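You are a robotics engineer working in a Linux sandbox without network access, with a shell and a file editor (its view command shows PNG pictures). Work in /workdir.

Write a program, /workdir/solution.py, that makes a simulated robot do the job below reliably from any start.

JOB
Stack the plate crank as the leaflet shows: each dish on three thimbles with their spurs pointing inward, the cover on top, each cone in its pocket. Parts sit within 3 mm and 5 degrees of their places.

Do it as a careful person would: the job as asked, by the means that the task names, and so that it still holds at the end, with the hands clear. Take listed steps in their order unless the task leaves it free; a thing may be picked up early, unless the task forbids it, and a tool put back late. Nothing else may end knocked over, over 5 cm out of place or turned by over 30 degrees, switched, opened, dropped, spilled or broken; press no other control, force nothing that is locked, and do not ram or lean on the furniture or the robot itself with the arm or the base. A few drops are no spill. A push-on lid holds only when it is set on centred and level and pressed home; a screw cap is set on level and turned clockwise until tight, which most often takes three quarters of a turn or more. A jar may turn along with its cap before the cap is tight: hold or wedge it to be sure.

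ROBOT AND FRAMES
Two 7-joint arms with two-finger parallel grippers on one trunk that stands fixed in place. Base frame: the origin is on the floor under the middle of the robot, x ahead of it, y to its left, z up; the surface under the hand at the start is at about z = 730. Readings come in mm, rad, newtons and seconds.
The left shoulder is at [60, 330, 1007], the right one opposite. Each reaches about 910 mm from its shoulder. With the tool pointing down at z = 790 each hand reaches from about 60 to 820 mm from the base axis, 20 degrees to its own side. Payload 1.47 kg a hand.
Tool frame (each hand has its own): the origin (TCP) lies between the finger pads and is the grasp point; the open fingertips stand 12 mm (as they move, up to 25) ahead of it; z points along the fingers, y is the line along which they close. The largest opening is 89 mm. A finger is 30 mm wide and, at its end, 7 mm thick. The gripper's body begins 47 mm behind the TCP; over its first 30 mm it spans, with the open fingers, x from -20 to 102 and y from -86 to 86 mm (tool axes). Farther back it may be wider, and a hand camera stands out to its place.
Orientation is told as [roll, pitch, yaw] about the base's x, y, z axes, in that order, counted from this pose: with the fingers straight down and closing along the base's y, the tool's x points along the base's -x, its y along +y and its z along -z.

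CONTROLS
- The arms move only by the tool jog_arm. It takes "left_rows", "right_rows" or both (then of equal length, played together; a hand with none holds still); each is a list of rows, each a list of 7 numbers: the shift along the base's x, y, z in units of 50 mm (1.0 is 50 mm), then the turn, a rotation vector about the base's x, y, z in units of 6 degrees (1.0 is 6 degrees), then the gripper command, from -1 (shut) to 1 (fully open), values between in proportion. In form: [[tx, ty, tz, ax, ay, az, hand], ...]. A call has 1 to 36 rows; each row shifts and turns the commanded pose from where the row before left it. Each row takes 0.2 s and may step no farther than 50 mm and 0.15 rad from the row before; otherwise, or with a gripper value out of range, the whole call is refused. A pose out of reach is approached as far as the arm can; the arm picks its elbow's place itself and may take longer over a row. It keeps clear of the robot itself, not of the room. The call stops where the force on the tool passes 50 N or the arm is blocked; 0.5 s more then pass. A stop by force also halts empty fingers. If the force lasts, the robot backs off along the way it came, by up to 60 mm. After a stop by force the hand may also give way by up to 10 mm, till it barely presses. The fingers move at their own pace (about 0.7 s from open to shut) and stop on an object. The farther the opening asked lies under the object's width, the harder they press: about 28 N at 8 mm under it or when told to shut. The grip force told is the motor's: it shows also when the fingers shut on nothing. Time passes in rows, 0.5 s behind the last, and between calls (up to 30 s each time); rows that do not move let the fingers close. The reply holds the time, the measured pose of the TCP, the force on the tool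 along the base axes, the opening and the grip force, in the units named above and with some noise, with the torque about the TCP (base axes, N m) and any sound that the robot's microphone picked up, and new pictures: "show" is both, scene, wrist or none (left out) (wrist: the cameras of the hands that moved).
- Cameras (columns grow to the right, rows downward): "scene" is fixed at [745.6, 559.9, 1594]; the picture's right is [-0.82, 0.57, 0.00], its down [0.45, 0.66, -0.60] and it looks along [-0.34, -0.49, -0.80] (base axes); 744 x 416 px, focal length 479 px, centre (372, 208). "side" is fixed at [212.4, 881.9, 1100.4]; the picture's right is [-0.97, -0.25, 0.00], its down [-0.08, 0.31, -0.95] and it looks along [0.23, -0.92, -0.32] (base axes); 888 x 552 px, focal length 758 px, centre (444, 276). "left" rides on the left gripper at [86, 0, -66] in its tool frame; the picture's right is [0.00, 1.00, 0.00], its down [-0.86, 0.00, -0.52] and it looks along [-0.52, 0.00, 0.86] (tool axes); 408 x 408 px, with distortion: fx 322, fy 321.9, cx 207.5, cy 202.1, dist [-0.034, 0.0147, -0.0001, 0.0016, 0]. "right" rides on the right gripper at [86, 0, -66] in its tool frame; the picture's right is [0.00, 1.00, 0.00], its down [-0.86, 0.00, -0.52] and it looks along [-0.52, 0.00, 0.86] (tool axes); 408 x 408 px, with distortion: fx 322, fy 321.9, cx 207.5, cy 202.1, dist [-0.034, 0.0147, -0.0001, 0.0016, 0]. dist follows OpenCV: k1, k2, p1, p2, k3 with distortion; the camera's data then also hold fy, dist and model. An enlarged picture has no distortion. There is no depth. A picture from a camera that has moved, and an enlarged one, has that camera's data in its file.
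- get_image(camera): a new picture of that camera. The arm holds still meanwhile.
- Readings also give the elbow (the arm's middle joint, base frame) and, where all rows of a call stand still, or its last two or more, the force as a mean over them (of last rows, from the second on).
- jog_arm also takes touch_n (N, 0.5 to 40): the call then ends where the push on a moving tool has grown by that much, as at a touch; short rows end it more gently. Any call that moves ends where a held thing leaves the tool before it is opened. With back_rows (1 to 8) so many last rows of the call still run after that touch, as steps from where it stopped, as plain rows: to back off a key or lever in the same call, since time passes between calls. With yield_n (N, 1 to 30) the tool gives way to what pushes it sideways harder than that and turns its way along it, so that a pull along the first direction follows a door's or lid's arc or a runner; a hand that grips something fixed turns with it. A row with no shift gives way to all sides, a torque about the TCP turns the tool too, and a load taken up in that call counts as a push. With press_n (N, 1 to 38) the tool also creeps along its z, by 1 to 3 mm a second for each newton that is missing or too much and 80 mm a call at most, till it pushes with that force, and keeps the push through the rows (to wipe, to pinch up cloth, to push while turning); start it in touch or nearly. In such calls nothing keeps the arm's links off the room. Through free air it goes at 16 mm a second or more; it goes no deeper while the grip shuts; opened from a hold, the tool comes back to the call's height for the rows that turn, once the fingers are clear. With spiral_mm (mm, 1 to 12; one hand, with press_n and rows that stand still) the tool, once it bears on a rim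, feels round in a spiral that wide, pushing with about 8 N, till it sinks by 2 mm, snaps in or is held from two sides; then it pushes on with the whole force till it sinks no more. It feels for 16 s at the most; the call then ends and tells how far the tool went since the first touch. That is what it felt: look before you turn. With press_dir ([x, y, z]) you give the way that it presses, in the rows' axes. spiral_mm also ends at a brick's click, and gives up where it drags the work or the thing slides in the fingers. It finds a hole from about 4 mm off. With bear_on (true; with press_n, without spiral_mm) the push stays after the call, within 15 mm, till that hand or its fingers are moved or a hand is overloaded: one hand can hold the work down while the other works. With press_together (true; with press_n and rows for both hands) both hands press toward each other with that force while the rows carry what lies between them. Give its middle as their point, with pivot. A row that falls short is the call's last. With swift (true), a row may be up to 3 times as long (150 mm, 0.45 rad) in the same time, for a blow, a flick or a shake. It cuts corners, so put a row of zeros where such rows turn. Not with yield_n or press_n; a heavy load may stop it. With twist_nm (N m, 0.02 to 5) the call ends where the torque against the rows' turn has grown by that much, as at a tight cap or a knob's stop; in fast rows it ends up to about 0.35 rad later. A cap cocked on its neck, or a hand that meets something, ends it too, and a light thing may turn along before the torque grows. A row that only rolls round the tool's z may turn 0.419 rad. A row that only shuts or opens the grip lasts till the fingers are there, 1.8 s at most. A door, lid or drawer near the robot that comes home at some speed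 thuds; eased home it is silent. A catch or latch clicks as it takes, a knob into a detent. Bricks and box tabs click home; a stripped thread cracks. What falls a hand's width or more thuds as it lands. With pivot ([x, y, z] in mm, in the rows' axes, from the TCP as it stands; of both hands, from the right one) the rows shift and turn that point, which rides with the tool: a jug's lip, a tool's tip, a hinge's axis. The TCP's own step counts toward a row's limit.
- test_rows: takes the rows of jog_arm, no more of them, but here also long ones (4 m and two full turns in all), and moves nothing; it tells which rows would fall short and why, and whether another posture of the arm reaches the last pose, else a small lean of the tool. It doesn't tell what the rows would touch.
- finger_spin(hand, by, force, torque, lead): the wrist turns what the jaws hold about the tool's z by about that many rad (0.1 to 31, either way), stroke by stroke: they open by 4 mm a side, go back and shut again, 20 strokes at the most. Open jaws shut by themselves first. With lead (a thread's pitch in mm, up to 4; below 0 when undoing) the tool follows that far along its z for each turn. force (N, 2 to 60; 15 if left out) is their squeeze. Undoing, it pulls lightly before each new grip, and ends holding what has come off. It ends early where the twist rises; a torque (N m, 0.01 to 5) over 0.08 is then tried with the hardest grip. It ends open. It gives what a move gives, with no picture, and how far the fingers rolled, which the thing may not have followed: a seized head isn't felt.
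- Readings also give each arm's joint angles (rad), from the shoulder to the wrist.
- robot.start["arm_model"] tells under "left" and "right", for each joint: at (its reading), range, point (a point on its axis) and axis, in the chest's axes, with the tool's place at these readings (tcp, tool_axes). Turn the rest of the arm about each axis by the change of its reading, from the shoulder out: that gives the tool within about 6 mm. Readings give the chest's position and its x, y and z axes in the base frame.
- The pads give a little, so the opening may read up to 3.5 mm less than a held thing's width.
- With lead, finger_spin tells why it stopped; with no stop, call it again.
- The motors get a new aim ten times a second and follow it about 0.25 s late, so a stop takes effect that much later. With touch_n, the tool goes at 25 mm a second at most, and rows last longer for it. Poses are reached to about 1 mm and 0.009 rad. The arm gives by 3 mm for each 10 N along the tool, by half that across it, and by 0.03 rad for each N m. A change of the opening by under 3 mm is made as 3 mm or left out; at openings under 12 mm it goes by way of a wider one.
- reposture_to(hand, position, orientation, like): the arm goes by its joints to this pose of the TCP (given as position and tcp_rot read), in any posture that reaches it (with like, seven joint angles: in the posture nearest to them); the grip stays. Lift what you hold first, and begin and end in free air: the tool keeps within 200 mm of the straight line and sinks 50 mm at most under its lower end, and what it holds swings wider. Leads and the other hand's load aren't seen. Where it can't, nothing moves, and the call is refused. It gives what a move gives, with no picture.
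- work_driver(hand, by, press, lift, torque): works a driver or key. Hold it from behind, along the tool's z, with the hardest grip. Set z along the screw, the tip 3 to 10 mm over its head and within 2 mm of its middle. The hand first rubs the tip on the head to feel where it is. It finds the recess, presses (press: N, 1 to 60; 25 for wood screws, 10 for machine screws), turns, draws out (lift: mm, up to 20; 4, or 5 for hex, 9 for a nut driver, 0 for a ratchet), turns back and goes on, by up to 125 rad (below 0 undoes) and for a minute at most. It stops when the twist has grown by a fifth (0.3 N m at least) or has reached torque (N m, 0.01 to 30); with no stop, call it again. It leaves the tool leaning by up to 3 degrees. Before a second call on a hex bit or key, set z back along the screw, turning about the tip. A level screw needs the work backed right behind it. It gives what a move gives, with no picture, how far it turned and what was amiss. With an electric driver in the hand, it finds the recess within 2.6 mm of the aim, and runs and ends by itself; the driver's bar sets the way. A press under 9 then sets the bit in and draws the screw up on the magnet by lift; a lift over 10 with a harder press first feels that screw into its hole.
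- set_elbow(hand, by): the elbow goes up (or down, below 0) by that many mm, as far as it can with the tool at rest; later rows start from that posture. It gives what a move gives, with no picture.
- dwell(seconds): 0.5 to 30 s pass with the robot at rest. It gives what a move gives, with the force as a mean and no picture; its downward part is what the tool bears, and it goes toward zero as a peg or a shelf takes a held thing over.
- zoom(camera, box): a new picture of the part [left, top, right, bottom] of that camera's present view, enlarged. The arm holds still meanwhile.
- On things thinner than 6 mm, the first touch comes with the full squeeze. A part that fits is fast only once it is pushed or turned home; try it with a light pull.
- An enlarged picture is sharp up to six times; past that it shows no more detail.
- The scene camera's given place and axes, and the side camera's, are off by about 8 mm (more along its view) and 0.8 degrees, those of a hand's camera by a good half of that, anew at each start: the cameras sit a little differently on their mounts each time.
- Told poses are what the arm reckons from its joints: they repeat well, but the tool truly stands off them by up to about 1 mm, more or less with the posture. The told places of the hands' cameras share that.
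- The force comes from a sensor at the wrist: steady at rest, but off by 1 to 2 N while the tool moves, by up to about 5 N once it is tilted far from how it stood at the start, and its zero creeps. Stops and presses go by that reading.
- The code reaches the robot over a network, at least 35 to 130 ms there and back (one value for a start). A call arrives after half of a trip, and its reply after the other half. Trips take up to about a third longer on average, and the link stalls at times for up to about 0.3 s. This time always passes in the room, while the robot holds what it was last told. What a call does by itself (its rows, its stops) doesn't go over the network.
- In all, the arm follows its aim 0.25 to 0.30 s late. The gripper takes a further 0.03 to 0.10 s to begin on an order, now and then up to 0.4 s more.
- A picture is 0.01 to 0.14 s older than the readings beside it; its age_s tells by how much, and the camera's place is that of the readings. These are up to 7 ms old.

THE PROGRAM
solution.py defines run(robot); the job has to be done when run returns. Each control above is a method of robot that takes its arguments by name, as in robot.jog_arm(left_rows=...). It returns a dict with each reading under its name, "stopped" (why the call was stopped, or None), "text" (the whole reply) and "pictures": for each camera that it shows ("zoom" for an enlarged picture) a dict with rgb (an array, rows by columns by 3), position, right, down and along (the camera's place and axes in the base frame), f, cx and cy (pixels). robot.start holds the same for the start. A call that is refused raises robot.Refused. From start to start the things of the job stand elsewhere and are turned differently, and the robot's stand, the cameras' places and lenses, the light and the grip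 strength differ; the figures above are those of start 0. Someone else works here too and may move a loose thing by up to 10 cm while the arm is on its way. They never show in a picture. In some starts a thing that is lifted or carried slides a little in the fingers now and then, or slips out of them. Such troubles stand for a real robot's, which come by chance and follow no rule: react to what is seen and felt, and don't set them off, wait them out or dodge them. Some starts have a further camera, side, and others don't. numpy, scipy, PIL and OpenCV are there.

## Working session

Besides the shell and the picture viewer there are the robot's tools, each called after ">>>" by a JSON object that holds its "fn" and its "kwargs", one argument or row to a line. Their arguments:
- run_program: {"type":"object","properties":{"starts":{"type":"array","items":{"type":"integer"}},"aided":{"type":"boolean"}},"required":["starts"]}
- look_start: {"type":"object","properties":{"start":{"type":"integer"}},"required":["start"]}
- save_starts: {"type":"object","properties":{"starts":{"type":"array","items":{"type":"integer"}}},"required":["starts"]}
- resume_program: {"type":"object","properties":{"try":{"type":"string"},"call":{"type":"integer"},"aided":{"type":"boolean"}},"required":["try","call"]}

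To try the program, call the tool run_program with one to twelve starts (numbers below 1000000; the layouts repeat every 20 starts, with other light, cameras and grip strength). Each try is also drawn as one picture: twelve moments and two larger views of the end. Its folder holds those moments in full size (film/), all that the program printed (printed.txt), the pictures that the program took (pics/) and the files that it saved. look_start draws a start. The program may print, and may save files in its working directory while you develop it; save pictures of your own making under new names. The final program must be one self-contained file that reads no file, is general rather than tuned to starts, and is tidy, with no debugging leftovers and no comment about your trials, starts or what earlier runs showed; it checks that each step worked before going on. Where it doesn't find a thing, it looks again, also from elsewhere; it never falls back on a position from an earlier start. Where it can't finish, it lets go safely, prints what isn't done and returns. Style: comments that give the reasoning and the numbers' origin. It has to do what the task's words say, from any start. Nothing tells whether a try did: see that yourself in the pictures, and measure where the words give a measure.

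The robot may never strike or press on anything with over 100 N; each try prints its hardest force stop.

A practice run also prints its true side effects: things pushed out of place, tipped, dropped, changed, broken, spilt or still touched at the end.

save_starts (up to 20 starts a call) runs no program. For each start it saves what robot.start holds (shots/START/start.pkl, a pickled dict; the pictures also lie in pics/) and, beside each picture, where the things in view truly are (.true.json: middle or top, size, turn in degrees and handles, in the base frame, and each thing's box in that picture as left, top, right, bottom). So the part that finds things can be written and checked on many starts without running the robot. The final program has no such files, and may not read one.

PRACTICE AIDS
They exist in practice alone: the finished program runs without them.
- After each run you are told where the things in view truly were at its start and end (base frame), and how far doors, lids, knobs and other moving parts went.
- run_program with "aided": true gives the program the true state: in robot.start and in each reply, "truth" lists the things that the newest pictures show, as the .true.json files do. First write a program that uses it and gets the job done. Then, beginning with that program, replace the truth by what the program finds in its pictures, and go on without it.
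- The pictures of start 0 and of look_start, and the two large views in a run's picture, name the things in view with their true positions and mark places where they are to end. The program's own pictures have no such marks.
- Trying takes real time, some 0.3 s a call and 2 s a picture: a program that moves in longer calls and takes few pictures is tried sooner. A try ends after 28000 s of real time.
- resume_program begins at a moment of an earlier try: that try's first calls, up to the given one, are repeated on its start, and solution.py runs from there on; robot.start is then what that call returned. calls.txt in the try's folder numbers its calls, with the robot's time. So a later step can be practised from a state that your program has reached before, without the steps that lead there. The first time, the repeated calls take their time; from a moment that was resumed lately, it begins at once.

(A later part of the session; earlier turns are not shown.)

```bash
cd /workdir && cat build.sh && wc -l src/*.py && cat src/00_head.py src/10_geometry.py src/20_models.py
```

```text
#!/bin/bash
cd /workdir; if [ "$1" = final ]; then cat src/*.py > solution.py; else cat src/*.py dev/debug.py $1 > solution.py; fi
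python3 -c "import solution" && (python3 -m pyflakes solution.py 2>/dev/null | head -5; wc -l solution.py)
   11 src/00_head.py
  167 src/10_geometry.py
  139 src/20_models.py
  296 src/30_vision.py
  169 src/40_hand.py
  138 src/50_bench.py
  135 src/60_grasps.py
  423 src/70_job.py
 1478 total
import collections
import functools
import itertools

import cv2
import numpy as np
from numpy.linalg import inv, norm
from scipy.fft import fft2, ifft2
from scipy.spatial import ConvexHull
from scipy.spatial.transform import Rotation

# ----------------------------------------------------------------------------------------------
# Poses (4 x 4 matrices, mm) and solid shapes
# ----------------------------------------------------------------------------------------------

def pose(at=(0, 0, 0), turn=np.eye(3)):
    T = np.eye(4)
    T[:3, :3], T[:3, 3] = turn, at
    return T


def turn_by(vector):
    return cv2.Rodrigues(np.asarray(vector, float))[0]


def nudged(T, step):
    """T shifted by step[:3] and turned about its own origin by step[3:], both in the outer axes."""
    return pose(T[:3, 3] + step[:3], turn_by(step[3:]) @ T[:3, :3])


def step_between(a, b):
    return np.r_[b[:3, 3] - a[:3, 3], turn_of(b[:3, :3] @ a[:3, :3].T)]


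def lifted(T, mm):
    return pose((0, 0, mm)) @ T


def turn_of(matrix):
    return Rotation.from_matrix(matrix[:3, :3]).as_rotvec()


def about(axis, degrees):
    return turn_by(np.eye(3)['xyz'.index(axis)] * np.radians(degrees))


def flat(x=0.0, y=0.0, z=0.0, yaw=0.0):
    return pose((x, y, z), about('z', yaw))


def moved(T, points):
    return np.asarray(points, float) @ T[:3, :3].T + T[:3, 3]


def heading(vector):
    return np.degrees(np.arctan2(vector[1], vector[0]))


def yaw_of(T):
    return heading(T[:2, 0])


def tilt_of(T):
    return np.degrees(np.arccos(np.clip(T[2, 2], -1, 1)))


def wrap(degrees, period=360):
    return (degrees + period / 2) % period - period / 2


def apart(a, b):
    """Distance between two poses as seen from above."""
    return norm(a[:2, 3] - b[:2, 3])


def ring(radius, z, x=0.0, y=0.0):
    """Corners of a circle, enough of them to keep the chords within 0.05 mm of it."""
    angle = np.linspace(0, 2 * np.pi, 72 if radius > 20 else 36 if radius > 6 else 24, endpoint=False)
    return np.c_[x + radius * np.cos(angle), y + radius * np.sin(angle), np.full(len(angle), z)]


def lathe(profile, x=0.0, y=0.0):
    """A convex solid of revolution from (radius, z) pairs."""
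    unit = ring(profile[0][0], 0) / profile[0][0]
    return np.vstack([unit * r + (x, y, z) for r, z in profile])


def mirrored(half, z):
    """A polygon at height z from its (x, y) corners on one side of the x axis."""
    return np.array([(x, y, z) for x, y in half] + [(x, -y, z) for x, y in half[::-1]], float)


def block(xs, ys, zs):
    return np.array(list(itertools.product(xs, ys, zs)), float)


class Shape:
    """A rigid body: convex solids, plus rims (polygons drawn on a face, such as a hole's mouth).

    It keeps sample points along all edges, to be matched with pictures, and the solids' planes,
    to tell what it hides and how near things come to it.
    """

    def __init__(self, solids, rims=(), step=2.0):
        edges, planes = [], []
        for corners in solids:
            hull = ConvexHull(corners)
            planes.append(np.unique(hull.equations.round(4), axis=0))
            for face, others in enumerate(hull.neighbors):
                for k, other in enumerate(others):
                    n1, n2 = hull.equations[[face, other], :3]
                    if other > face and n1 @ n2 < 0.9998:
                        # Facets that meet at under 20 degrees stand for a round surface.
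                        edges.append((*corners[np.delete(hull.simplices[face], k)], n1, n2, n1 @ n2 > 0.94))
        for corners, normal in rims:
            edges += [(a, b, normal, normal, False) for a, b in zip(corners, np.roll(corners, 1, axis=0))]
        rows = []
        for a, b, n1, n2, smooth in edges:
            length = norm(b - a)
            count = max(1, round(length / step))
            rows += [(*(a + (b - a) * (i + 0.5) / count), *((b - a) / length), *n1, *n2, smooth, length / count)
                     for i in range(count)]
        self.planes = np.vstack(planes)
        self.first = np.cumsum([0] + [len(p) for p in planes[:-1]])
        self.corners = np.vstack(solids)
        self.middle = (self.corners.min(0) + self.corners.max(0)) / 2
        self.half = self.corners.max(0) - self.middle
        self.radius = norm(self.corners - self.middle, axis=1).max()
        # Where two solids join flush, the seam is no edge: the face just goes on.
        rows = np.array(rows)
        points, n1, n2 = rows[:, :3], 0.1 * rows[:, 6:9], 0.1 * rows[:, 9:12]
        seam = ((np.minimum(self.depths(points + n1 - n2), self.depths(points + n2 - n1)) < -0.05)
                & (self.depths(points + n1 + n2) > 0))
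        rows = rows[~seam]
        self.points, self.tangents, self.n1, self.n2 = np.split(rows[:, :12], 4, axis=1)
        self.smooth, self.lengths = rows[:, 12] > 0, rows[:, 13]

    def depths(self, points):
        """How far each point lies outside the body (a lower bound; below 0 inside it)."""
        return np.maximum.reduceat(points @ self.planes[:, :3].T + self.planes[:, 3], self.first, 1).min(1)

    def hides(self, points, eye):
        """Which of the points the body hides from the eye (all in the body's frame)."""
        hidden = np.zeros(len(points), bool)
        rays = eye - points
        nearest = np.clip(np.sum((self.middle - points) * rays, 1) / np.sum(rays * rays, 1), 0, 1)
        near = norm(points + nearest[:, None] * rays - self.middle, axis=1) < self.radius
        if near.any():
            # The solids are shrunk by 0.1 mm so that no edge is hidden by its own faces.
            start = points[near] @ self.planes[:, :3].T + self.planes[:, 3] + 0.1
            end = self.planes[:, :3] @ eye + self.planes[:, 3] + 0.1
            cross = start / (start - end + 1e-9)
            enter = np.where(start > 0, np.where(end > 0, 2.0, cross), 0.0)
            leave = np.where((start <= 0) & (end > 0), cross, 1.0)
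            hidden[near] = (np.maximum.reduceat(enter, self.first, 1)
                            < np.minimum.reduceat(leave, self.first, 1)).any(1)
        return hidden

    def seen_from(self, eye):
        """Indices of the edge samples that show from the eye: creases, and round faces' outlines."""
        rays = eye - self.points
        front1, front2 = np.sum(rays * self.n1, 1) > 0, np.sum(rays * self.n2, 1) > 0
        shown = np.flatnonzero(np.where(self.smooth, front1 != front2, front1 | front2))
        return shown[~self.hides(self.points[shown], eye)]

    def gap(self, points):
        """The least distance of the points from the body; exact enough up to 25 mm."""
        near = points[(np.abs(points - self.middle) < self.half + 25).all(1)]
        return min(25.0, self.depths(near).min()) if len(near) else 25.0


def gap_between(a, at_a, b, at_b):
    """Two convex solids that overlap have an edge of one inside the other: try both ways."""
    if norm(moved(at_a, a.middle) - moved(at_b, b.middle)) > a.radius + b.radius + 25:
        return 25.0
    a_in_b = inv(at_b) @ at_a
    return min(b.gap(moved(a_in_b, a.points)), a.gap(moved(inv(a_in_b), b.points)))


# ----------------------------------------------------------------------------------------------
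# The kit and the hand. Sizes (mm) are measured from close pictures; each part's origin is on
# its underside. Small chamfers are left out, as the edge that shows is their outer one.
# ----------------------------------------------------------------------------------------------

UP = np.array([0.0, 0.0, 1.0])
TABLE_Z, BOARD_Z = 730.0, 742.0     # the parts lie on a 12 mm board on the table
PLATE_TOP = 16.0                    # of the base: the first thimbles and the cones stand here
TIER = 30.0                         # a thimble's height without its peg
SPUR_TOP = 9.0                      # a dish rests this high above its thimbles' undersides
COLUMNS = [about('z', a) @ (58.0, 0, 0) for a in (60, 180, 300)]    # base: +x points to the rack
POCKETS = [(85.0, y, 0.0) for y in (-44, 0, 44)]


def base_shape():
    outline = [(108.2, 80), (31, 90), (-79, 30)]
    solids = [np.vstack([mirrored(outline, 0), mirrored(outline, 14.4)])]
    solids += [lathe([(5.4, PLATE_TOP), (5.4, 21.1), (4.1, 25)], x, y) for x, y, _ in COLUMNS]
    # The rack: a bar before and behind the pockets, and the walls between them.
    heights = (PLATE_TOP, 21.7)
    solids += [block(xs, (-66.2, 66.2), heights) for xs in ((67.8, 76.6), (93.3, 102.2))]
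    front = [-66.2] + [y + side * 11.5 for _, y, _ in POCKETS for side in (-1, 1)] + [66.2]
    back = [-66.2] + [y + side * 6.3 for _, y, _ in POCKETS for side in (-1, 1)] + [66.2]
    solids += [np.vstack([block([93.3], front[k:k + 2], heights), block([76.6], back[k:k + 2], heights)])
               for k in (0, 2, 4, 6)]
    return Shape(solids, step=3)


def thimble_shape():
    """The spur points along +x."""
    spur = np.vstack([block([9.6], (-5.5, 5.5), (0.2, SPUR_TOP)), block([29], (-3.05, 3.05), (6, SPUR_TOP))])
    return Shape([lathe([(11, 0), (11, 29)]), lathe([(5.6, TIER), (5.6, 35.5), (4, 39)]), spur])


def dish_shape():
    return Shape([lathe([(41.3, 0), (45, 3.7), (45, 16.5)])], [(ring(40.1, 16.5), UP)], step=4)


def cover_shape():
    """A knob, and three arms that end in eyes for the top thimbles' pegs."""
    solids = [lathe([(12, 0), (12, 25)])]
    for x, y, _ in COLUMNS:
        arm = moved(flat(yaw=heading((x, y))), block((8, 48), (-8, 8), (0, 7.2)))
        solids += [lathe([(13, 0), (13, 8)], x, y), arm]
    return Shape(solids, [(ring(6.3, 8, x, y), UP) for x, y, _ in COLUMNS], step=3)


def cone_shape():
    """A trapezoid foot, its wide side toward +x, under a leaning three-sided spire."""
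    foot = [(8, 11), (-8, 6)]
    spire = [(-6.6, 0, 15.5), (5, 7.05, 15.5), (5, -7.05, 15.5), (-2, 5.65, 57), (1.5, 7.7, 57), (1.5, 3.6, 57)]
    return Shape([np.vstack([mirrored(foot, 0), mirrored(foot, 15.5)]), np.array(spire)])


def leaflet_shape():
    """An A3 sheet on a stand, leaning back at 60 degrees; the origin is under its lower edge."""
    sheet = moved(pose((0, 0, 6), about('y', -60)), block((0, 297), (-210, 210), [0]))
    return Shape([np.vstack([sheet, sheet * (1, 1, 0)])], step=8)


def fingertips(opening):
    """How far the tips stand ahead of the TCP: the fingers swing back as they open."""
    return np.interp(opening, (24, 40, 65, 89), (25, 24.3, 20.5, 12))


def finger_solids(opening):
    inner, tip, knuckle = opening / 2, fingertips(opening), 54 + 0.37 * opening
    root, bend = tip - 44, np.interp(opening, (0, 31, 89), (-39, -44, -66))
    one = [block((-15.5, 15.5), (inner, inner + 6.5), (root, tip)),
           block((-9, 9), (inner + 6.5, inner + 13), (root, tip - 10)),
           np.vstack([block((-14, 14), (inner + 1, inner + 13), [root]), block((-14, 14), (15, 42), [-47])]),
           np.vstack([block((-6.5, 6.5), [inner + 13], [root + 2]), block((-6.5, 6.5), [knuckle], (bend, bend - 8)),
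                      block((-6.5, 6.5), [45], (-47, bend - 28))])]
    return one + [corners * (1, -1, 1) for corners in one]


@functools.lru_cache(None)
def hand_shape(opening):
    """The gripper in its tool frame: fingers, body, wrist, camera with its stay, and a box opposite."""
    return Shape(finger_solids(opening) + [
        np.vstack([block((-22, 22), (-51, 51), [-47]), block((-37, 37), (-47, 47), [-150])]),
        block((-55, 55), (-55, 55), (-300, -150)),
        np.vstack([block((74, 108), (-16, 16), (-100, -60)), block([36], (-16, 16), (-128, -116))]),
        block((-56, -32), (-17, 17), (-118, -78))], step=4)


SHAPES = {'base': base_shape(), 'thimble': thimble_shape(), 'dish': dish_shape(), 'cover': cover_shape(),
          'cone': cone_shape(), 'leaflet': leaflet_shape(),
          'table': Shape([block((100, 1000), (-900, 900), (-30, 0))], step=500),
          'board': Shape([block((-170, 170), (-440, 440), (0, BOARD_Z - TABLE_Z))], step=5)}


def on_its_side(kind, azimuth):
    """A part that has fallen over toward this side of itself: its axis along +x, its middle over the origin."""
    down = about('z', azimuth)[:, 0]
    turn = np.array([UP, np.cross(UP, down), -down])
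    return pose((-SHAPES[kind].middle[2], 0, (SHAPES[kind].corners @ down).max()), turn)


# The ways in which a part can rest on a flat top. A thimble rolls till its spur touches; a cone
# lies on any of the four sides of its foot.
UPRIGHT = np.eye(4)
RESTS = {'dish': [UPRIGHT], 'cover': [UPRIGHT],
         'thimble': [UPRIGHT] + [on_its_side('thimble', azimuth) for azimuth in (73.8, -73.8)],
         'cone': [UPRIGHT] + [on_its_side('cone', azimuth) for azimuth in (0, 180, 107.4, -107.4)]}


class Thing:
    """A part or a piece of furniture, and where it is believed to be."""

    def __init__(self, kind, at, colour=None):
        self.kind, self.shape, self.pose, self.colour = kind, SHAPES[kind], at, colour
        self.sure = True                # that it is there at all

    def __str__(self):
        return f'{self.colour} {self.kind}' if self.colour else self.kind

    def at(self, elsewhere):
        return Thing(self.kind, elsewhere, self.colour)

    @property
    def middle(self):
        return moved(self.pose, self.shape.middle)

    @property
    def corners(self):
        return moved(self.pose, self.shape.corners)

    @property
    def rest(self):
        """The way of resting that is nearest to its pose."""
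        return max(RESTS[self.kind], key=lambda rest: rest[2, :3] @ self.pose[2, :3])

    @property
    def spot(self):
        """Where it rests; level, unless it leans on something."""
        return self.pose @ inv(self.rest)
```

```bash
cd /workdir && cat src/30_vision.py src/40_hand.py
```

```text
# ----------------------------------------------------------------------------------------------
# Vision: the parts are as pale as the board, so they are found and measured by their edges
# ----------------------------------------------------------------------------------------------

def log_colours(rgb):
    """Brightness and two colour contrasts on a log scale, so that shade doesn't weaken edges."""
    red, green, blue = np.moveaxis(np.log(np.asarray(rgb, np.float32) + 25), -1, 0)
    return np.stack([(red + green + blue) / 3, 1.5 * (red - blue), 1.5 * green - 0.75 * (red + blue)], -1)


# The two colour contrasts of the glazes, the cones and the bare ceramic, under neutral light.
TINTS = {'blue': (-0.62, -0.02), 'green': (-0.03, 0.3), 'pink': (0.48, -0.24), 'white': (0.04, 0.0),
         'orange': (1.4, 0.08), 'yellow': (1.2, 0.4), 'purple': (-0.08, -0.36), 'ceramic': (0.33, 0.045)}


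def off_colour(tint, colour):
    """Below 1 where a tint passes for the colour; shade and light shift the first contrast more."""
    return norm((tint - TINTS[colour]) / (0.4, 0.18), axis=-1)


def edge_energy(signal):
    """Per pixel: the squared gradient, and the same times cos and sin of twice its direction."""
    gx, gy = (cv2.Sobel(signal, -1, *order, scale=1 / 8) for order in ((1, 0), (0, 1)))
    xx, yy, xy = (np.einsum('ijk,ijk->ij', a, b) for a, b in ((gx, gx), (gy, gy), (gx, gy)))
    return np.dstack([xx + yy, xx - yy, 2 * xy])


def sample(image, pixels):
    return cv2.remap(image, pixels.astype(np.float32), None, cv2.INTER_LINEAR)


class View:
    """An undistorted picture from a hand's camera, with the tool's pose at that moment."""

    def __init__(self, hand, picture):
        self.hand, self.rgb, self.f = hand, picture['rgb'], picture['f']
        self.centre = np.array([picture['cx'], picture['cy']]) - 0.5
        self.told_tool = pose(-hand.offset) @ hand.pose
        # An enlarged picture has pixels to spare: smoothing them brings out faint edges in shade.
        self.blur = max(0.9, 0.65 * self.f / hand.lens['f'])
        self.signal = log_colours(cv2.GaussianBlur(self.rgb.astype(np.float32), (0, 0), self.blur))
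        self.energy = edge_energy(self.signal)
        # Usable pixels: not the picture's border, and not the fingers with 1 mm round them.
        self.usable = np.zeros(self.rgb.shape[:2], np.float32)
        self.usable[3:-3, 3:-3] = 1
        for corners in finger_solids(hand.opening):
            points = moved(inv(hand.mount), corners + np.sign(corners - corners.mean(0)) * hand.mount_doubt)
            cv2.fillConvexPoly(self.usable, cv2.convexHull(self.pixels(points).round().astype(np.int32)), 0)
        # Most pixels lie on no edge, so the median tells what noise and wood grain give.
        self.faint = 2 * np.median(self.energy[self.usable > 0, 0]) + (0.003 / self.blur) ** 2

    @property
    def tool(self):
        return pose(self.hand.offset) @ self.told_tool

    @property
    def camera(self):
        return self.tool @ self.hand.mount

    def pixels(self, points):
        """Where points that are given in the camera's own frame show."""
        return self.f * points[..., :2] / np.maximum(points[..., 2:], 1) + self.centre

    def project(self, points):
        return self.pixels(moved(inv(self.camera), points))

    def shows(self, points):
        return sample(self.usable, self.project(np.atleast_2d(points))[None])[0] > 0.99

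    def tint(self, points):
        """The two colour contrasts at these points, less the camera's colour cast."""
        return sample(self.signal, self.project(points))[..., 1:] - self.hand.cast


def camera_pose(picture):
    axes = np.array([picture['right'], picture['down'], picture['along']], float).T
    return pose(picture['position'], Rotation.from_matrix(axes).as_matrix())


class Edges:
    """What a view shows across the predicted edges of some things, up to `reach` mm either way."""

    def __init__(self, view, things, others, reach):
        camera = view.camera
        eye = camera[:3, 3]
        rows = []
        for thing in things:
            shape = thing.shape
            shown = shape.seen_from(moved(inv(thing.pose), eye))
            points = moved(thing.pose, shape.points[shown])
            keep = view.shows(points) if len(points) else np.zeros(0, bool)
            for other in (*things, *others):
                if other is not thing and keep.any():
                    into = inv(other.pose)
                    keep[keep] = ~other.shape.hides(moved(into, points[keep]), moved(into, eye))
            rows.append(np.c_[points, shape.tangents[shown] @ thing.pose[:3, :3].T, shape.lengths[shown]][keep])
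        rows = np.vstack(rows)
        self.count = len(rows)
        if not self.count:
            return
        self.points = rows[:, :3]
        local = moved(inv(camera), self.points)
        pixels = view.pixels(local)
        along = view.project(self.points + 0.1 * rows[:, 3:6]) - pixels
        self.pixel = local[:, 2] / view.f                               # mm a pixel
        self.slack = local[:, 2] / 250                                  # the arm's angles are off by 0.2 degrees
        self.lengths = rows[:, 6] * norm(along, axis=1) * self.pixel / 0.1      # as foreshortened
        along /= norm(along, axis=1)[:, None] + 1e-9
        across = np.c_[-along[:, 1], along[:, 0]]
        # How far each edge moves across itself (mm) as the thing, or else the camera, moves.
        slope = np.c_[across, -np.sum(across * local[:, :2], 1) / local[:, 2]]
        self.slope = slope @ camera[:3, :3].T
        self.by_camera = -np.c_[slope, np.cross(local, slope)]
        self.half = int(max(2, reach / self.pixel.mean())) + 2
        steps = np.arange(-self.half, self.half + 1)
        lines = pixels[:, None] + steps[None, :, None] * across[:, None]
        energy = sum(sample(view.energy, lines + k * view.blur * along[:, None]) for k in (-1, 0, 1)) / 3
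        total, cos, sin = np.moveaxis(energy, -1, 0)
        aligned = cos * (across[:, :1] ** 2 - across[:, 1:] ** 2) + sin * 2 * across[:, :1] * across[:, 1:]
        rise = np.sqrt(np.maximum(total + aligned, 0) / 2)
        before, here, after = rise[:, :-2], rise[:, 1:-1], rise[:, 2:]
        peak = (here > before) & (here >= after) & (sample(view.usable, lines[:, 1:-1]) > 0.99)
        # Strength: near 1 for a clear edge that runs the right way, 0 for one 30 degrees off.
        self.strength = peak * np.maximum((2 * aligned - total) / (total + view.faint), 0)[:, 1:-1]
        self.offsets = (steps[1:-1] + peak * 0.5 * (before - after) / (before - 2 * here + after - 1e-9)) \
            * self.pixel[:, None]

    def by_motion(self, origin):
        return np.c_[self.slope, np.cross(self.points - origin, self.slope)]

    def support(self, shifts, width):
        """The matched length of edge for each column of shifts (mm), with a tolerance of `width`."""
        spread = max(1.0, width / self.pixel.mean())
        table = cv2.dilate(self.strength.astype(np.float32), np.ones((1, 1 + 2 * int(spread / 2 + 0.5))))
        table = np.pad(cv2.GaussianBlur(table, (2 * int(2 * spread) + 1, 1), spread / 2), ((0, 0), (1, 1)))
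        index = np.clip(np.rint(shifts / self.pixel[:, None]).astype(int) + self.half, 0, 2 * self.half)
        return self.lengths @ np.take_along_axis(table, index, 1)

    def nearest(self, width):
        """For each edge sample the offset (mm) and the weight of the likeliest edge near it."""
        merit = self.strength * np.exp(-0.5 * (self.offsets / np.maximum(width, self.slack[:, None])) ** 2)
        rows, best = np.arange(self.count), merit.argmax(1)
        return self.offsets[rows, best], merit[rows, best]


def doubt(across, height, tilt, yaw):
    """Standard deviations of a pose in the base frame's axes, from mm and degrees."""
    return np.r_[across, across, height, np.radians([tilt, tilt, yaw])]


SCATTER = np.random.default_rng(0).uniform(-1, 1, (1500, 6)) * (np.arange(1500) > 0)[:, None]


def fit(things, views, spread, others=(), reach=5.0, axes=np.eye(3), calibrate=False):
    """Moves the things, as one rigid body, until their edges lie on those in the views.

    `spread` tells how well their present pose is known (see doubt), along `axes`; `others` may
    hide them. With `calibrate` the camera's mount is corrected as well. Returns the share of
    the visible edges that are matched, and their length in mm.
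    """
    prior = things[0].pose
    frame = np.kron(np.eye(2), axes)
    hand = views[0].hand

    def look(width):
        return [e for e in (Edges(view, things, others, width) for view in views) if e.count]

    def move(step):
        motion = nudged(things[0].pose, step) @ inv(things[0].pose)
        for thing in things:
            thing.pose = motion @ thing.pose

    # Parallel edges lie as little as 5 mm apart, so first try many poses at once, for the whole
    # pattern of edges; only then is each edge drawn to its nearest match.
    edges = look(1.5 * reach)
    if edges and not calibrate:
        slopes = [e.by_motion(prior[:3, 3]) for e in edges]
        box = np.minimum(2 * spread, np.r_[[reach] * 3, [min(0.35, reach / things[0].shape.half.max())] * 3])
        best = np.zeros(6)
        for scale in (1.0, 0.35):
            trials = best + (SCATTER * box * scale) @ frame.T
            best = trials[np.argmax(sum(e.support(s @ trials.T, reach * scale / 4) for e, s in zip(edges, slopes)))]
        move(best)
    widths = [reach / k for k in (1, 1, 1.5, 2, 3, 5, 8)] if calibrate else [reach / 4, reach / 6]
    for width in [max(w, 0.5) for w in widths] + [0.5, 0.5]:
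        edges = look(2.5 * width)
        if not edges:
            return 0.0, 0.0
        slopes = np.vstack([np.c_[e.by_motion(things[0].pose[:3, 3]) @ frame, e.by_camera] for e in edges])
        offsets, merits = np.hstack([e.nearest(width) for e in edges])
        lengths, slack = np.hstack([(e.lengths, e.slack) for e in edges])
        # Every 5 mm of edge counts as one reading, the better the nearer it is to the camera.
        weights = merits * lengths / 5 / (0.7 * slack) ** 2
        strayed = np.r_[frame.T @ step_between(prior, things[0].pose),
                        calibrate * step_between(np.eye(4), inv(hand.told_mount) @ hand.mount)]
        stiffness = np.r_[spread, doubt(5, 10, 0.5, 0.5) * (1 if calibrate else 1e-5)] ** -2.0
        step = np.zeros(12)
        for _ in range(4):
            robust = weights / (1 + ((slopes @ step - offsets) / np.maximum(width, slack)) ** 2)
            step = np.linalg.solve(slopes.T @ (slopes * robust[:, None]) + np.diag(stiffness),
                                   slopes.T @ (robust * offsets) - stiffness * strayed)
        move(frame @ step[:6])
        if calibrate:
            hand.mount = hand.mount @ nudged(np.eye(4), step[6:])
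    return merits @ lengths / lengths.sum(), lengths.sum()


def evenly_matched(thing, views, others):
    """The share of matched edges in the direction where it is least, so that a mere line counts little."""
    edges = [e for e in (Edges(view, [thing], others, 1.25) for view in views) if e.count]
    if not edges:
        return 0.0
    merits, lengths = np.hstack([(e.nearest(0.5)[1], e.lengths) for e in edges])
    across = np.hstack([np.arctan2(e.slope[:, 1], e.slope[:, 0]) for e in edges])
    weights = lengths[:, None] * np.cos(across[:, None] - np.radians(np.arange(0, 180, 30))) ** 4
    return (merits @ weights / weights.sum(0)).min() * min(1, lengths.sum() / 100)


class Plan:
    """Views redrawn as seen from straight above, one layer for each height, and merged.

    An edge falls on the same cell in all views only in the layer of its true height, so a part's
    outline can be searched for anywhere by shifting and adding layers.
    """

    def __init__(self, views, xs, ys, cell):
        self.views, self.cell, self.layers = views, cell, {}
        self.grid = np.stack(np.meshgrid(np.arange(*xs, cell), np.arange(*ys, cell)), -1)

    def redrawn(self, z):
        for view in self.views:
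            pixels = view.project(np.dstack([self.grid, np.full(self.grid.shape[:2], z)]))
            usable = cv2.erode(np.uint8(sample(view.usable, pixels) > 0.99), np.ones((3, 3)))
            if usable.any():
                blur = max(0.3, 0.4 * self.cell * view.f / (view.camera[2, 3] - z))
                yield sample(cv2.GaussianBlur(view.signal, (0, 0), blur), pixels), usable

    def layer(self, z):
        """cos and sin of twice the edges' direction, scaled by how clear they are."""
        if z not in self.layers:
            field, count = np.zeros(self.grid.shape, np.float32), np.zeros(self.grid.shape[:2], np.float32)
            for signal, usable in self.redrawn(z):
                energy = edge_energy(signal)
                field += energy[..., 1:] * (usable / (energy[..., 0] + 0.015 ** 2))[..., None]
                count += usable
            field = cv2.GaussianBlur(field / np.maximum(count, 1)[..., None], (0, 0), 0.7)
            self.layers[z] = field[..., 0] - 1j * field[..., 1]
        return self.layers[z]

    def tinted(self, z, colours):
        """The cells that show one of these colours at height z, or lie within 6 mm of one that does."""
        points = np.dstack([self.grid, np.full(self.grid.shape[:2], z)])
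        found = np.zeros(self.grid.shape[:2], np.uint8)
        for view in self.views:
            tint, usable = view.tint(points), sample(view.usable, view.project(points)) > 0.99
            for colour in colours:
                found |= usable & (off_colour(tint, colour) < 1)
        return cv2.dilate(cv2.erode(found, np.ones((2, 2))), np.ones((2 * int(6 / self.cell) + 1,) * 2)) > 0

    def search(self, kind, rest, yaws, count, ground):
        """The `count` best poses for a thing that rests in the given way, best first.

        `ground` gives the height that it would rest on, for all cells or for each; nan rules one out.
        """
        shape, size = SHAPES[kind], self.grid.shape[:2]
        pad = int(shape.radius / self.cell) + 1
        padded = [cv2.getOptimalDFTSize(n + pad) for n in size]
        spectra = {}
        best, which, tried = np.full(size, -1.0, np.float32), np.zeros(size, int), []
        ground = np.broadcast_to(ground, size)
        shown = shape.seen_from(moved(inv(rest), moved(rest, shape.middle) + (0, 0, 400)))
        shown = shown[np.abs(shape.tangents[shown] @ rest[2, :3]) < 0.5]
        for level in np.unique(ground[np.isfinite(ground)]):
            heights = 4 * np.rint((moved(rest, shape.points[shown])[:, 2] + level) / 4)
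            for yaw in yaws:
                at = flat(z=level, yaw=yaw) @ rest
                cells = np.rint(moved(at, shape.points[shown])[:, :2] / self.cell).astype(int)
                tangents = shape.tangents[shown] @ at[:2, :3].T
                votes = -shape.lengths[shown] * np.exp(2j * np.arctan2(tangents[:, 1], tangents[:, 0]))
                total = 0
                for z in np.unique(heights):
                    if z not in spectra:
                        spectra[z] = fft2(self.layer(z), padded)
                    stamp, here = np.zeros(padded, np.complex64), heights == z
                    np.add.at(stamp, (-cells[here, 1] % padded[0], -cells[here, 0] % padded[1]), votes[here])
                    total = total + spectra[z] * fft2(stamp)
                score = ifft2(total).real[:size[0], :size[1]] / shape.lengths[shown].sum()
                score[ground != level] = -1
                which[score > best] = len(tried)
                best = np.maximum(best, score)
                tried.append(at)
        peaks = np.argwhere((best == cv2.dilate(best, np.ones((9, 9)))) & (best > 0))
        peaks = sorted(map(tuple, peaks), key=lambda p: -best[p])[:count]
        return [pose((*self.grid[p], 0)) @ tried[which[p]] for p in peaks]


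# ----------------------------------------------------------------------------------------------
# Moving a hand
# ----------------------------------------------------------------------------------------------

DOWN = np.diag([-1.0, 1.0, -1.0])       # the tool's axes at zero roll, pitch and yaw
OPEN = 89.0
WRIST = (0, 0, -247)                    # in the tool frame; the wrist's bend lies 76 mm to one side of this


class Trouble(Exception):
    """A step didn't work; the message says what was seen or felt."""


class Stuck(Exception):
    """The job can't go on."""


def tool_pose(at, yaw, lean=(0.0, 0.0, 0.0)):
    """Fingers down, turned by yaw about the vertical, then tipped by the rotation vector `lean`."""
    return pose(at, turn_by(lean) @ about('z', yaw) @ DOWN)


def yaw_and_lean(tool):
    axis = np.cross(-UP, tool[:3, 2])
    lean = axis * np.arctan2(norm(axis), -tool[2, 2]) / (norm(axis) + 1e-12)
    return yaw_of(turn_by(-lean) @ tool[:3, :3] @ DOWN), lean


class Hand:
    def __init__(self, robot, side):
        self.robot, self.side = robot, side
        self.sign = 1 if side == 'left' else -1
        start = robot.start
        self.shoulder = np.add(start['chest position'], start['arm_model'][side]['point'][1])
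        self.offset = np.zeros(3)       # added to told positions, so that both arms agree on the base
        self.cast = np.zeros(2)         # of its camera's colours
        self.command = 1.0              # the gripper's
        self.read(start)
        self.aim = self.pose            # the commanded pose, from which the next rows count
        self.lens = start['pictures'][side]
        self.told_mount = inv(self.pose) @ camera_pose(self.lens)
        self.mount, self.mount_doubt = self.told_mount, 4.0

    def read(self, reply):
        def own(name):
            return reply[f'{self.side}_{name}']
        turn = Rotation.from_euler('xyz', own('tcp_rot')).as_matrix() @ DOWN
        self.pose = pose(self.offset + own('position'), turn)
        self.opening, self.force = own('opening'), np.array(own('wrist_force'))
        self.last_joint, self.elbow = np.degrees(own('joint angles')[6]), np.array(own('elbow'))
        return reply['stopped']

    def shift(self, by):
        self.offset = self.offset + by
        self.pose, self.aim = pose(by) @ self.pose, pose(by) @ self.aim

    def bearing(self, at):
        return heading(at[:2] - self.shoulder[:2])

    def twist(self, tool):
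        """The last joint's angle, near enough: 0 with the camera on the side away from the shoulder."""
        return wrap(yaw_and_lean(tool)[0] - self.bearing(tool[:3, 3]) - 180)

    def stretch(self, tool):
        """From the shoulder to the wrist's bend."""
        x, y, z = moved(inv(tool), self.shoulder) - WRIST
        return np.hypot(np.hypot(x, y) - 76, z)

    def strain(self, tool):
        """How awkward a pose is for the arm: 0 for an easy one, infinite for one not to be tried."""
        twist, stretch = abs(self.twist(tool)), self.stretch(tool)
        lean = np.degrees(norm(yaw_and_lean(tool)[1]))
        # The last joint ends at 175 degrees, and the straight arm measures 649 mm.
        if twist > 152 or stretch > 635 or lean > 66:
            return np.inf
        return (max(0, twist - 90) / 50) ** 2 + (max(0, stretch - 540) / 70) ** 2 + (lean / 30) ** 2

    def path(self, start, goal, shares):
        """Poses on the straight way between two, never turning through the last joint's stop."""
        a, b = (np.r_[tool[:3, 3], self.twist(tool), yaw_and_lean(tool)[1]] for tool in (start, goal))
        if start is self.aim:
            # Close to the stop, only the joint's own reading tells which side of it the hand is on.
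            a[3] = self.sign * self.last_joint + wrap(a[3] - self.sign * self.last_joint)
        states = [a + (b - a) * share for share in shares]
        return [tool_pose(s[:3], s[3] + self.bearing(s) + 180, s[4:]) for s in states]

    def rows(self, goals, stride=45.0, turn=0.14):
        rows = []
        for start, goal in zip([self.aim] + goals, goals):
            def steps(shares):
                path = self.path(start, goal, shares)
                return np.array([step_between(*pair) for pair in zip(path, path[1:])])

            shift = norm(goal[:3, 3] - start[:3, 3])
            angle = 16 * norm(steps(np.linspace(0, 1, 17))[:, 3:], axis=1).max()
            # A short last step, 3 mm or one degree, lets the arm come to rest before the call ends.
            last = 1 / max(shift / min(3, stride), np.degrees(angle), 1)
            count = int(np.ceil(max(shift / stride, angle / turn) * (1 - last))) if last < 0.5 else 0
            shares = np.r_[np.linspace(0, 1 - last, count + 1), 1]
            rows += [[*step[:3] / 50, *np.degrees(step[3:]) / 6, self.command] for step in steps(shares)]
        return np.array(rows).tolist()

    def jog(self, rows, **options):
        for first in range(0, len(rows), 36):
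            part = rows[first:first + 36]
            stopped = self.read(self.robot.jog_arm(**{f'{self.side}_rows': part}, **options))
            for row in part:
                self.aim = nudged(self.aim, np.r_[np.multiply(row[:3], 50), np.radians(row[3:6]) * 6])
            # The arm rests up to 1 mm off its aim, anew after each move. Counting from the reading
            # would pass that on to the next move, so the reading only draws the aim toward it.
            miss = step_between(self.aim, self.pose)
            self.aim = nudged(self.aim, miss * (1 if stopped or norm(miss[:3]) > 2 or norm(miss[3:]) > 0.015 else 0.3))
            if stopped:
                return stopped
        return None

    def raise_elbow(self):
        """Over many moves the elbow drifts sideways, toward the wall and the first joint's stop."""
        wrist, elbow = moved(self.pose, WRIST) - self.shoulder, self.elbow - self.shoulder
        if abs(np.cross(wrist, elbow)[2]) > 60 * norm(wrist[:2]):
            self.read(self.robot.set_elbow(hand=self.side, by=400))
            self.aim = self.pose

    def can_follow(self, goals):
        reply = self.robot.test_rows(**{f'{self.side}_rows': self.rows(goals, 500, 0.8)[:36]})
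        return not reply.get(f'{self.side} hand would fall short')

    def move(self, goal, opening=None, exact=True):
        """A move through free air; the fingers go to `opening` on the way."""
        if opening is not None:
            self.set_command(opening)
        stopped = self.jog(self.rows([goal]))
        miss = step_between(self.pose, goal)
        if stopped or exact and (norm(miss[:3]) > 4 or norm(miss[3:]) > 0.04):
            raise Trouble(f'the {self.side} hand ended {norm(miss[:3]):.0f} mm from its goal'
                          f' ({stopped or "out of reach"})')

    def feel(self, goal, newtons, stride):
        """A slow move that ends at a touch; returns whether there was one."""
        return bool(self.jog(self.rows([goal], stride), touch_n=newtons))

    def set_command(self, opening):
        self.command = float(np.clip((opening + 0.6) / 44.8 - 1, -1, 1))     # a line through the readings

    def fingers(self, opening):
        self.set_command(opening)
        self.jog([[0.0] * 6 + [self.command]])

    def facing(self, point, distance, yaw, tip=0.0):
        """The tool pose that has the point in mid picture; tipped by 31 degrees, it looks straight down."""
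        turn = about('z', yaw) @ DOWN @ about('y', tip)
        return pose(point - turn @ moved(self.told_mount, (0, 0, distance)), turn)

    def look(self, points=None, margin=8.0):
        """A view of these points and `margin` mm round them, or the camera's whole view."""
        box = [0, 0, 408, 408]
        if points is not None:
            local = moved(inv(self.pose @ self.mount), points)
            depth = np.maximum(local[:, 2:], 30)
            lens = self.lens
            pixels = lens['f'] * local[:, :2] / depth + (lens['cx'], lens['cy'])
            low, high = np.clip(pixels.min(0), 0, 408), np.clip(pixels.max(0), 0, 408)
            # Enlarging past four times adds blur and grain rather than detail.
            half = int(np.clip((high - low).max() / 2 + margin * lens['f'] / depth.mean(), 51, 204))
            u, v = np.clip((low + high) / 2, half, 408 - half).astype(int).tolist()
            box = [u - half, v - half, u + half, v + half]
        return View(self, self.robot.zoom(camera=self.side, box=box)['pictures']['zoom'])
```

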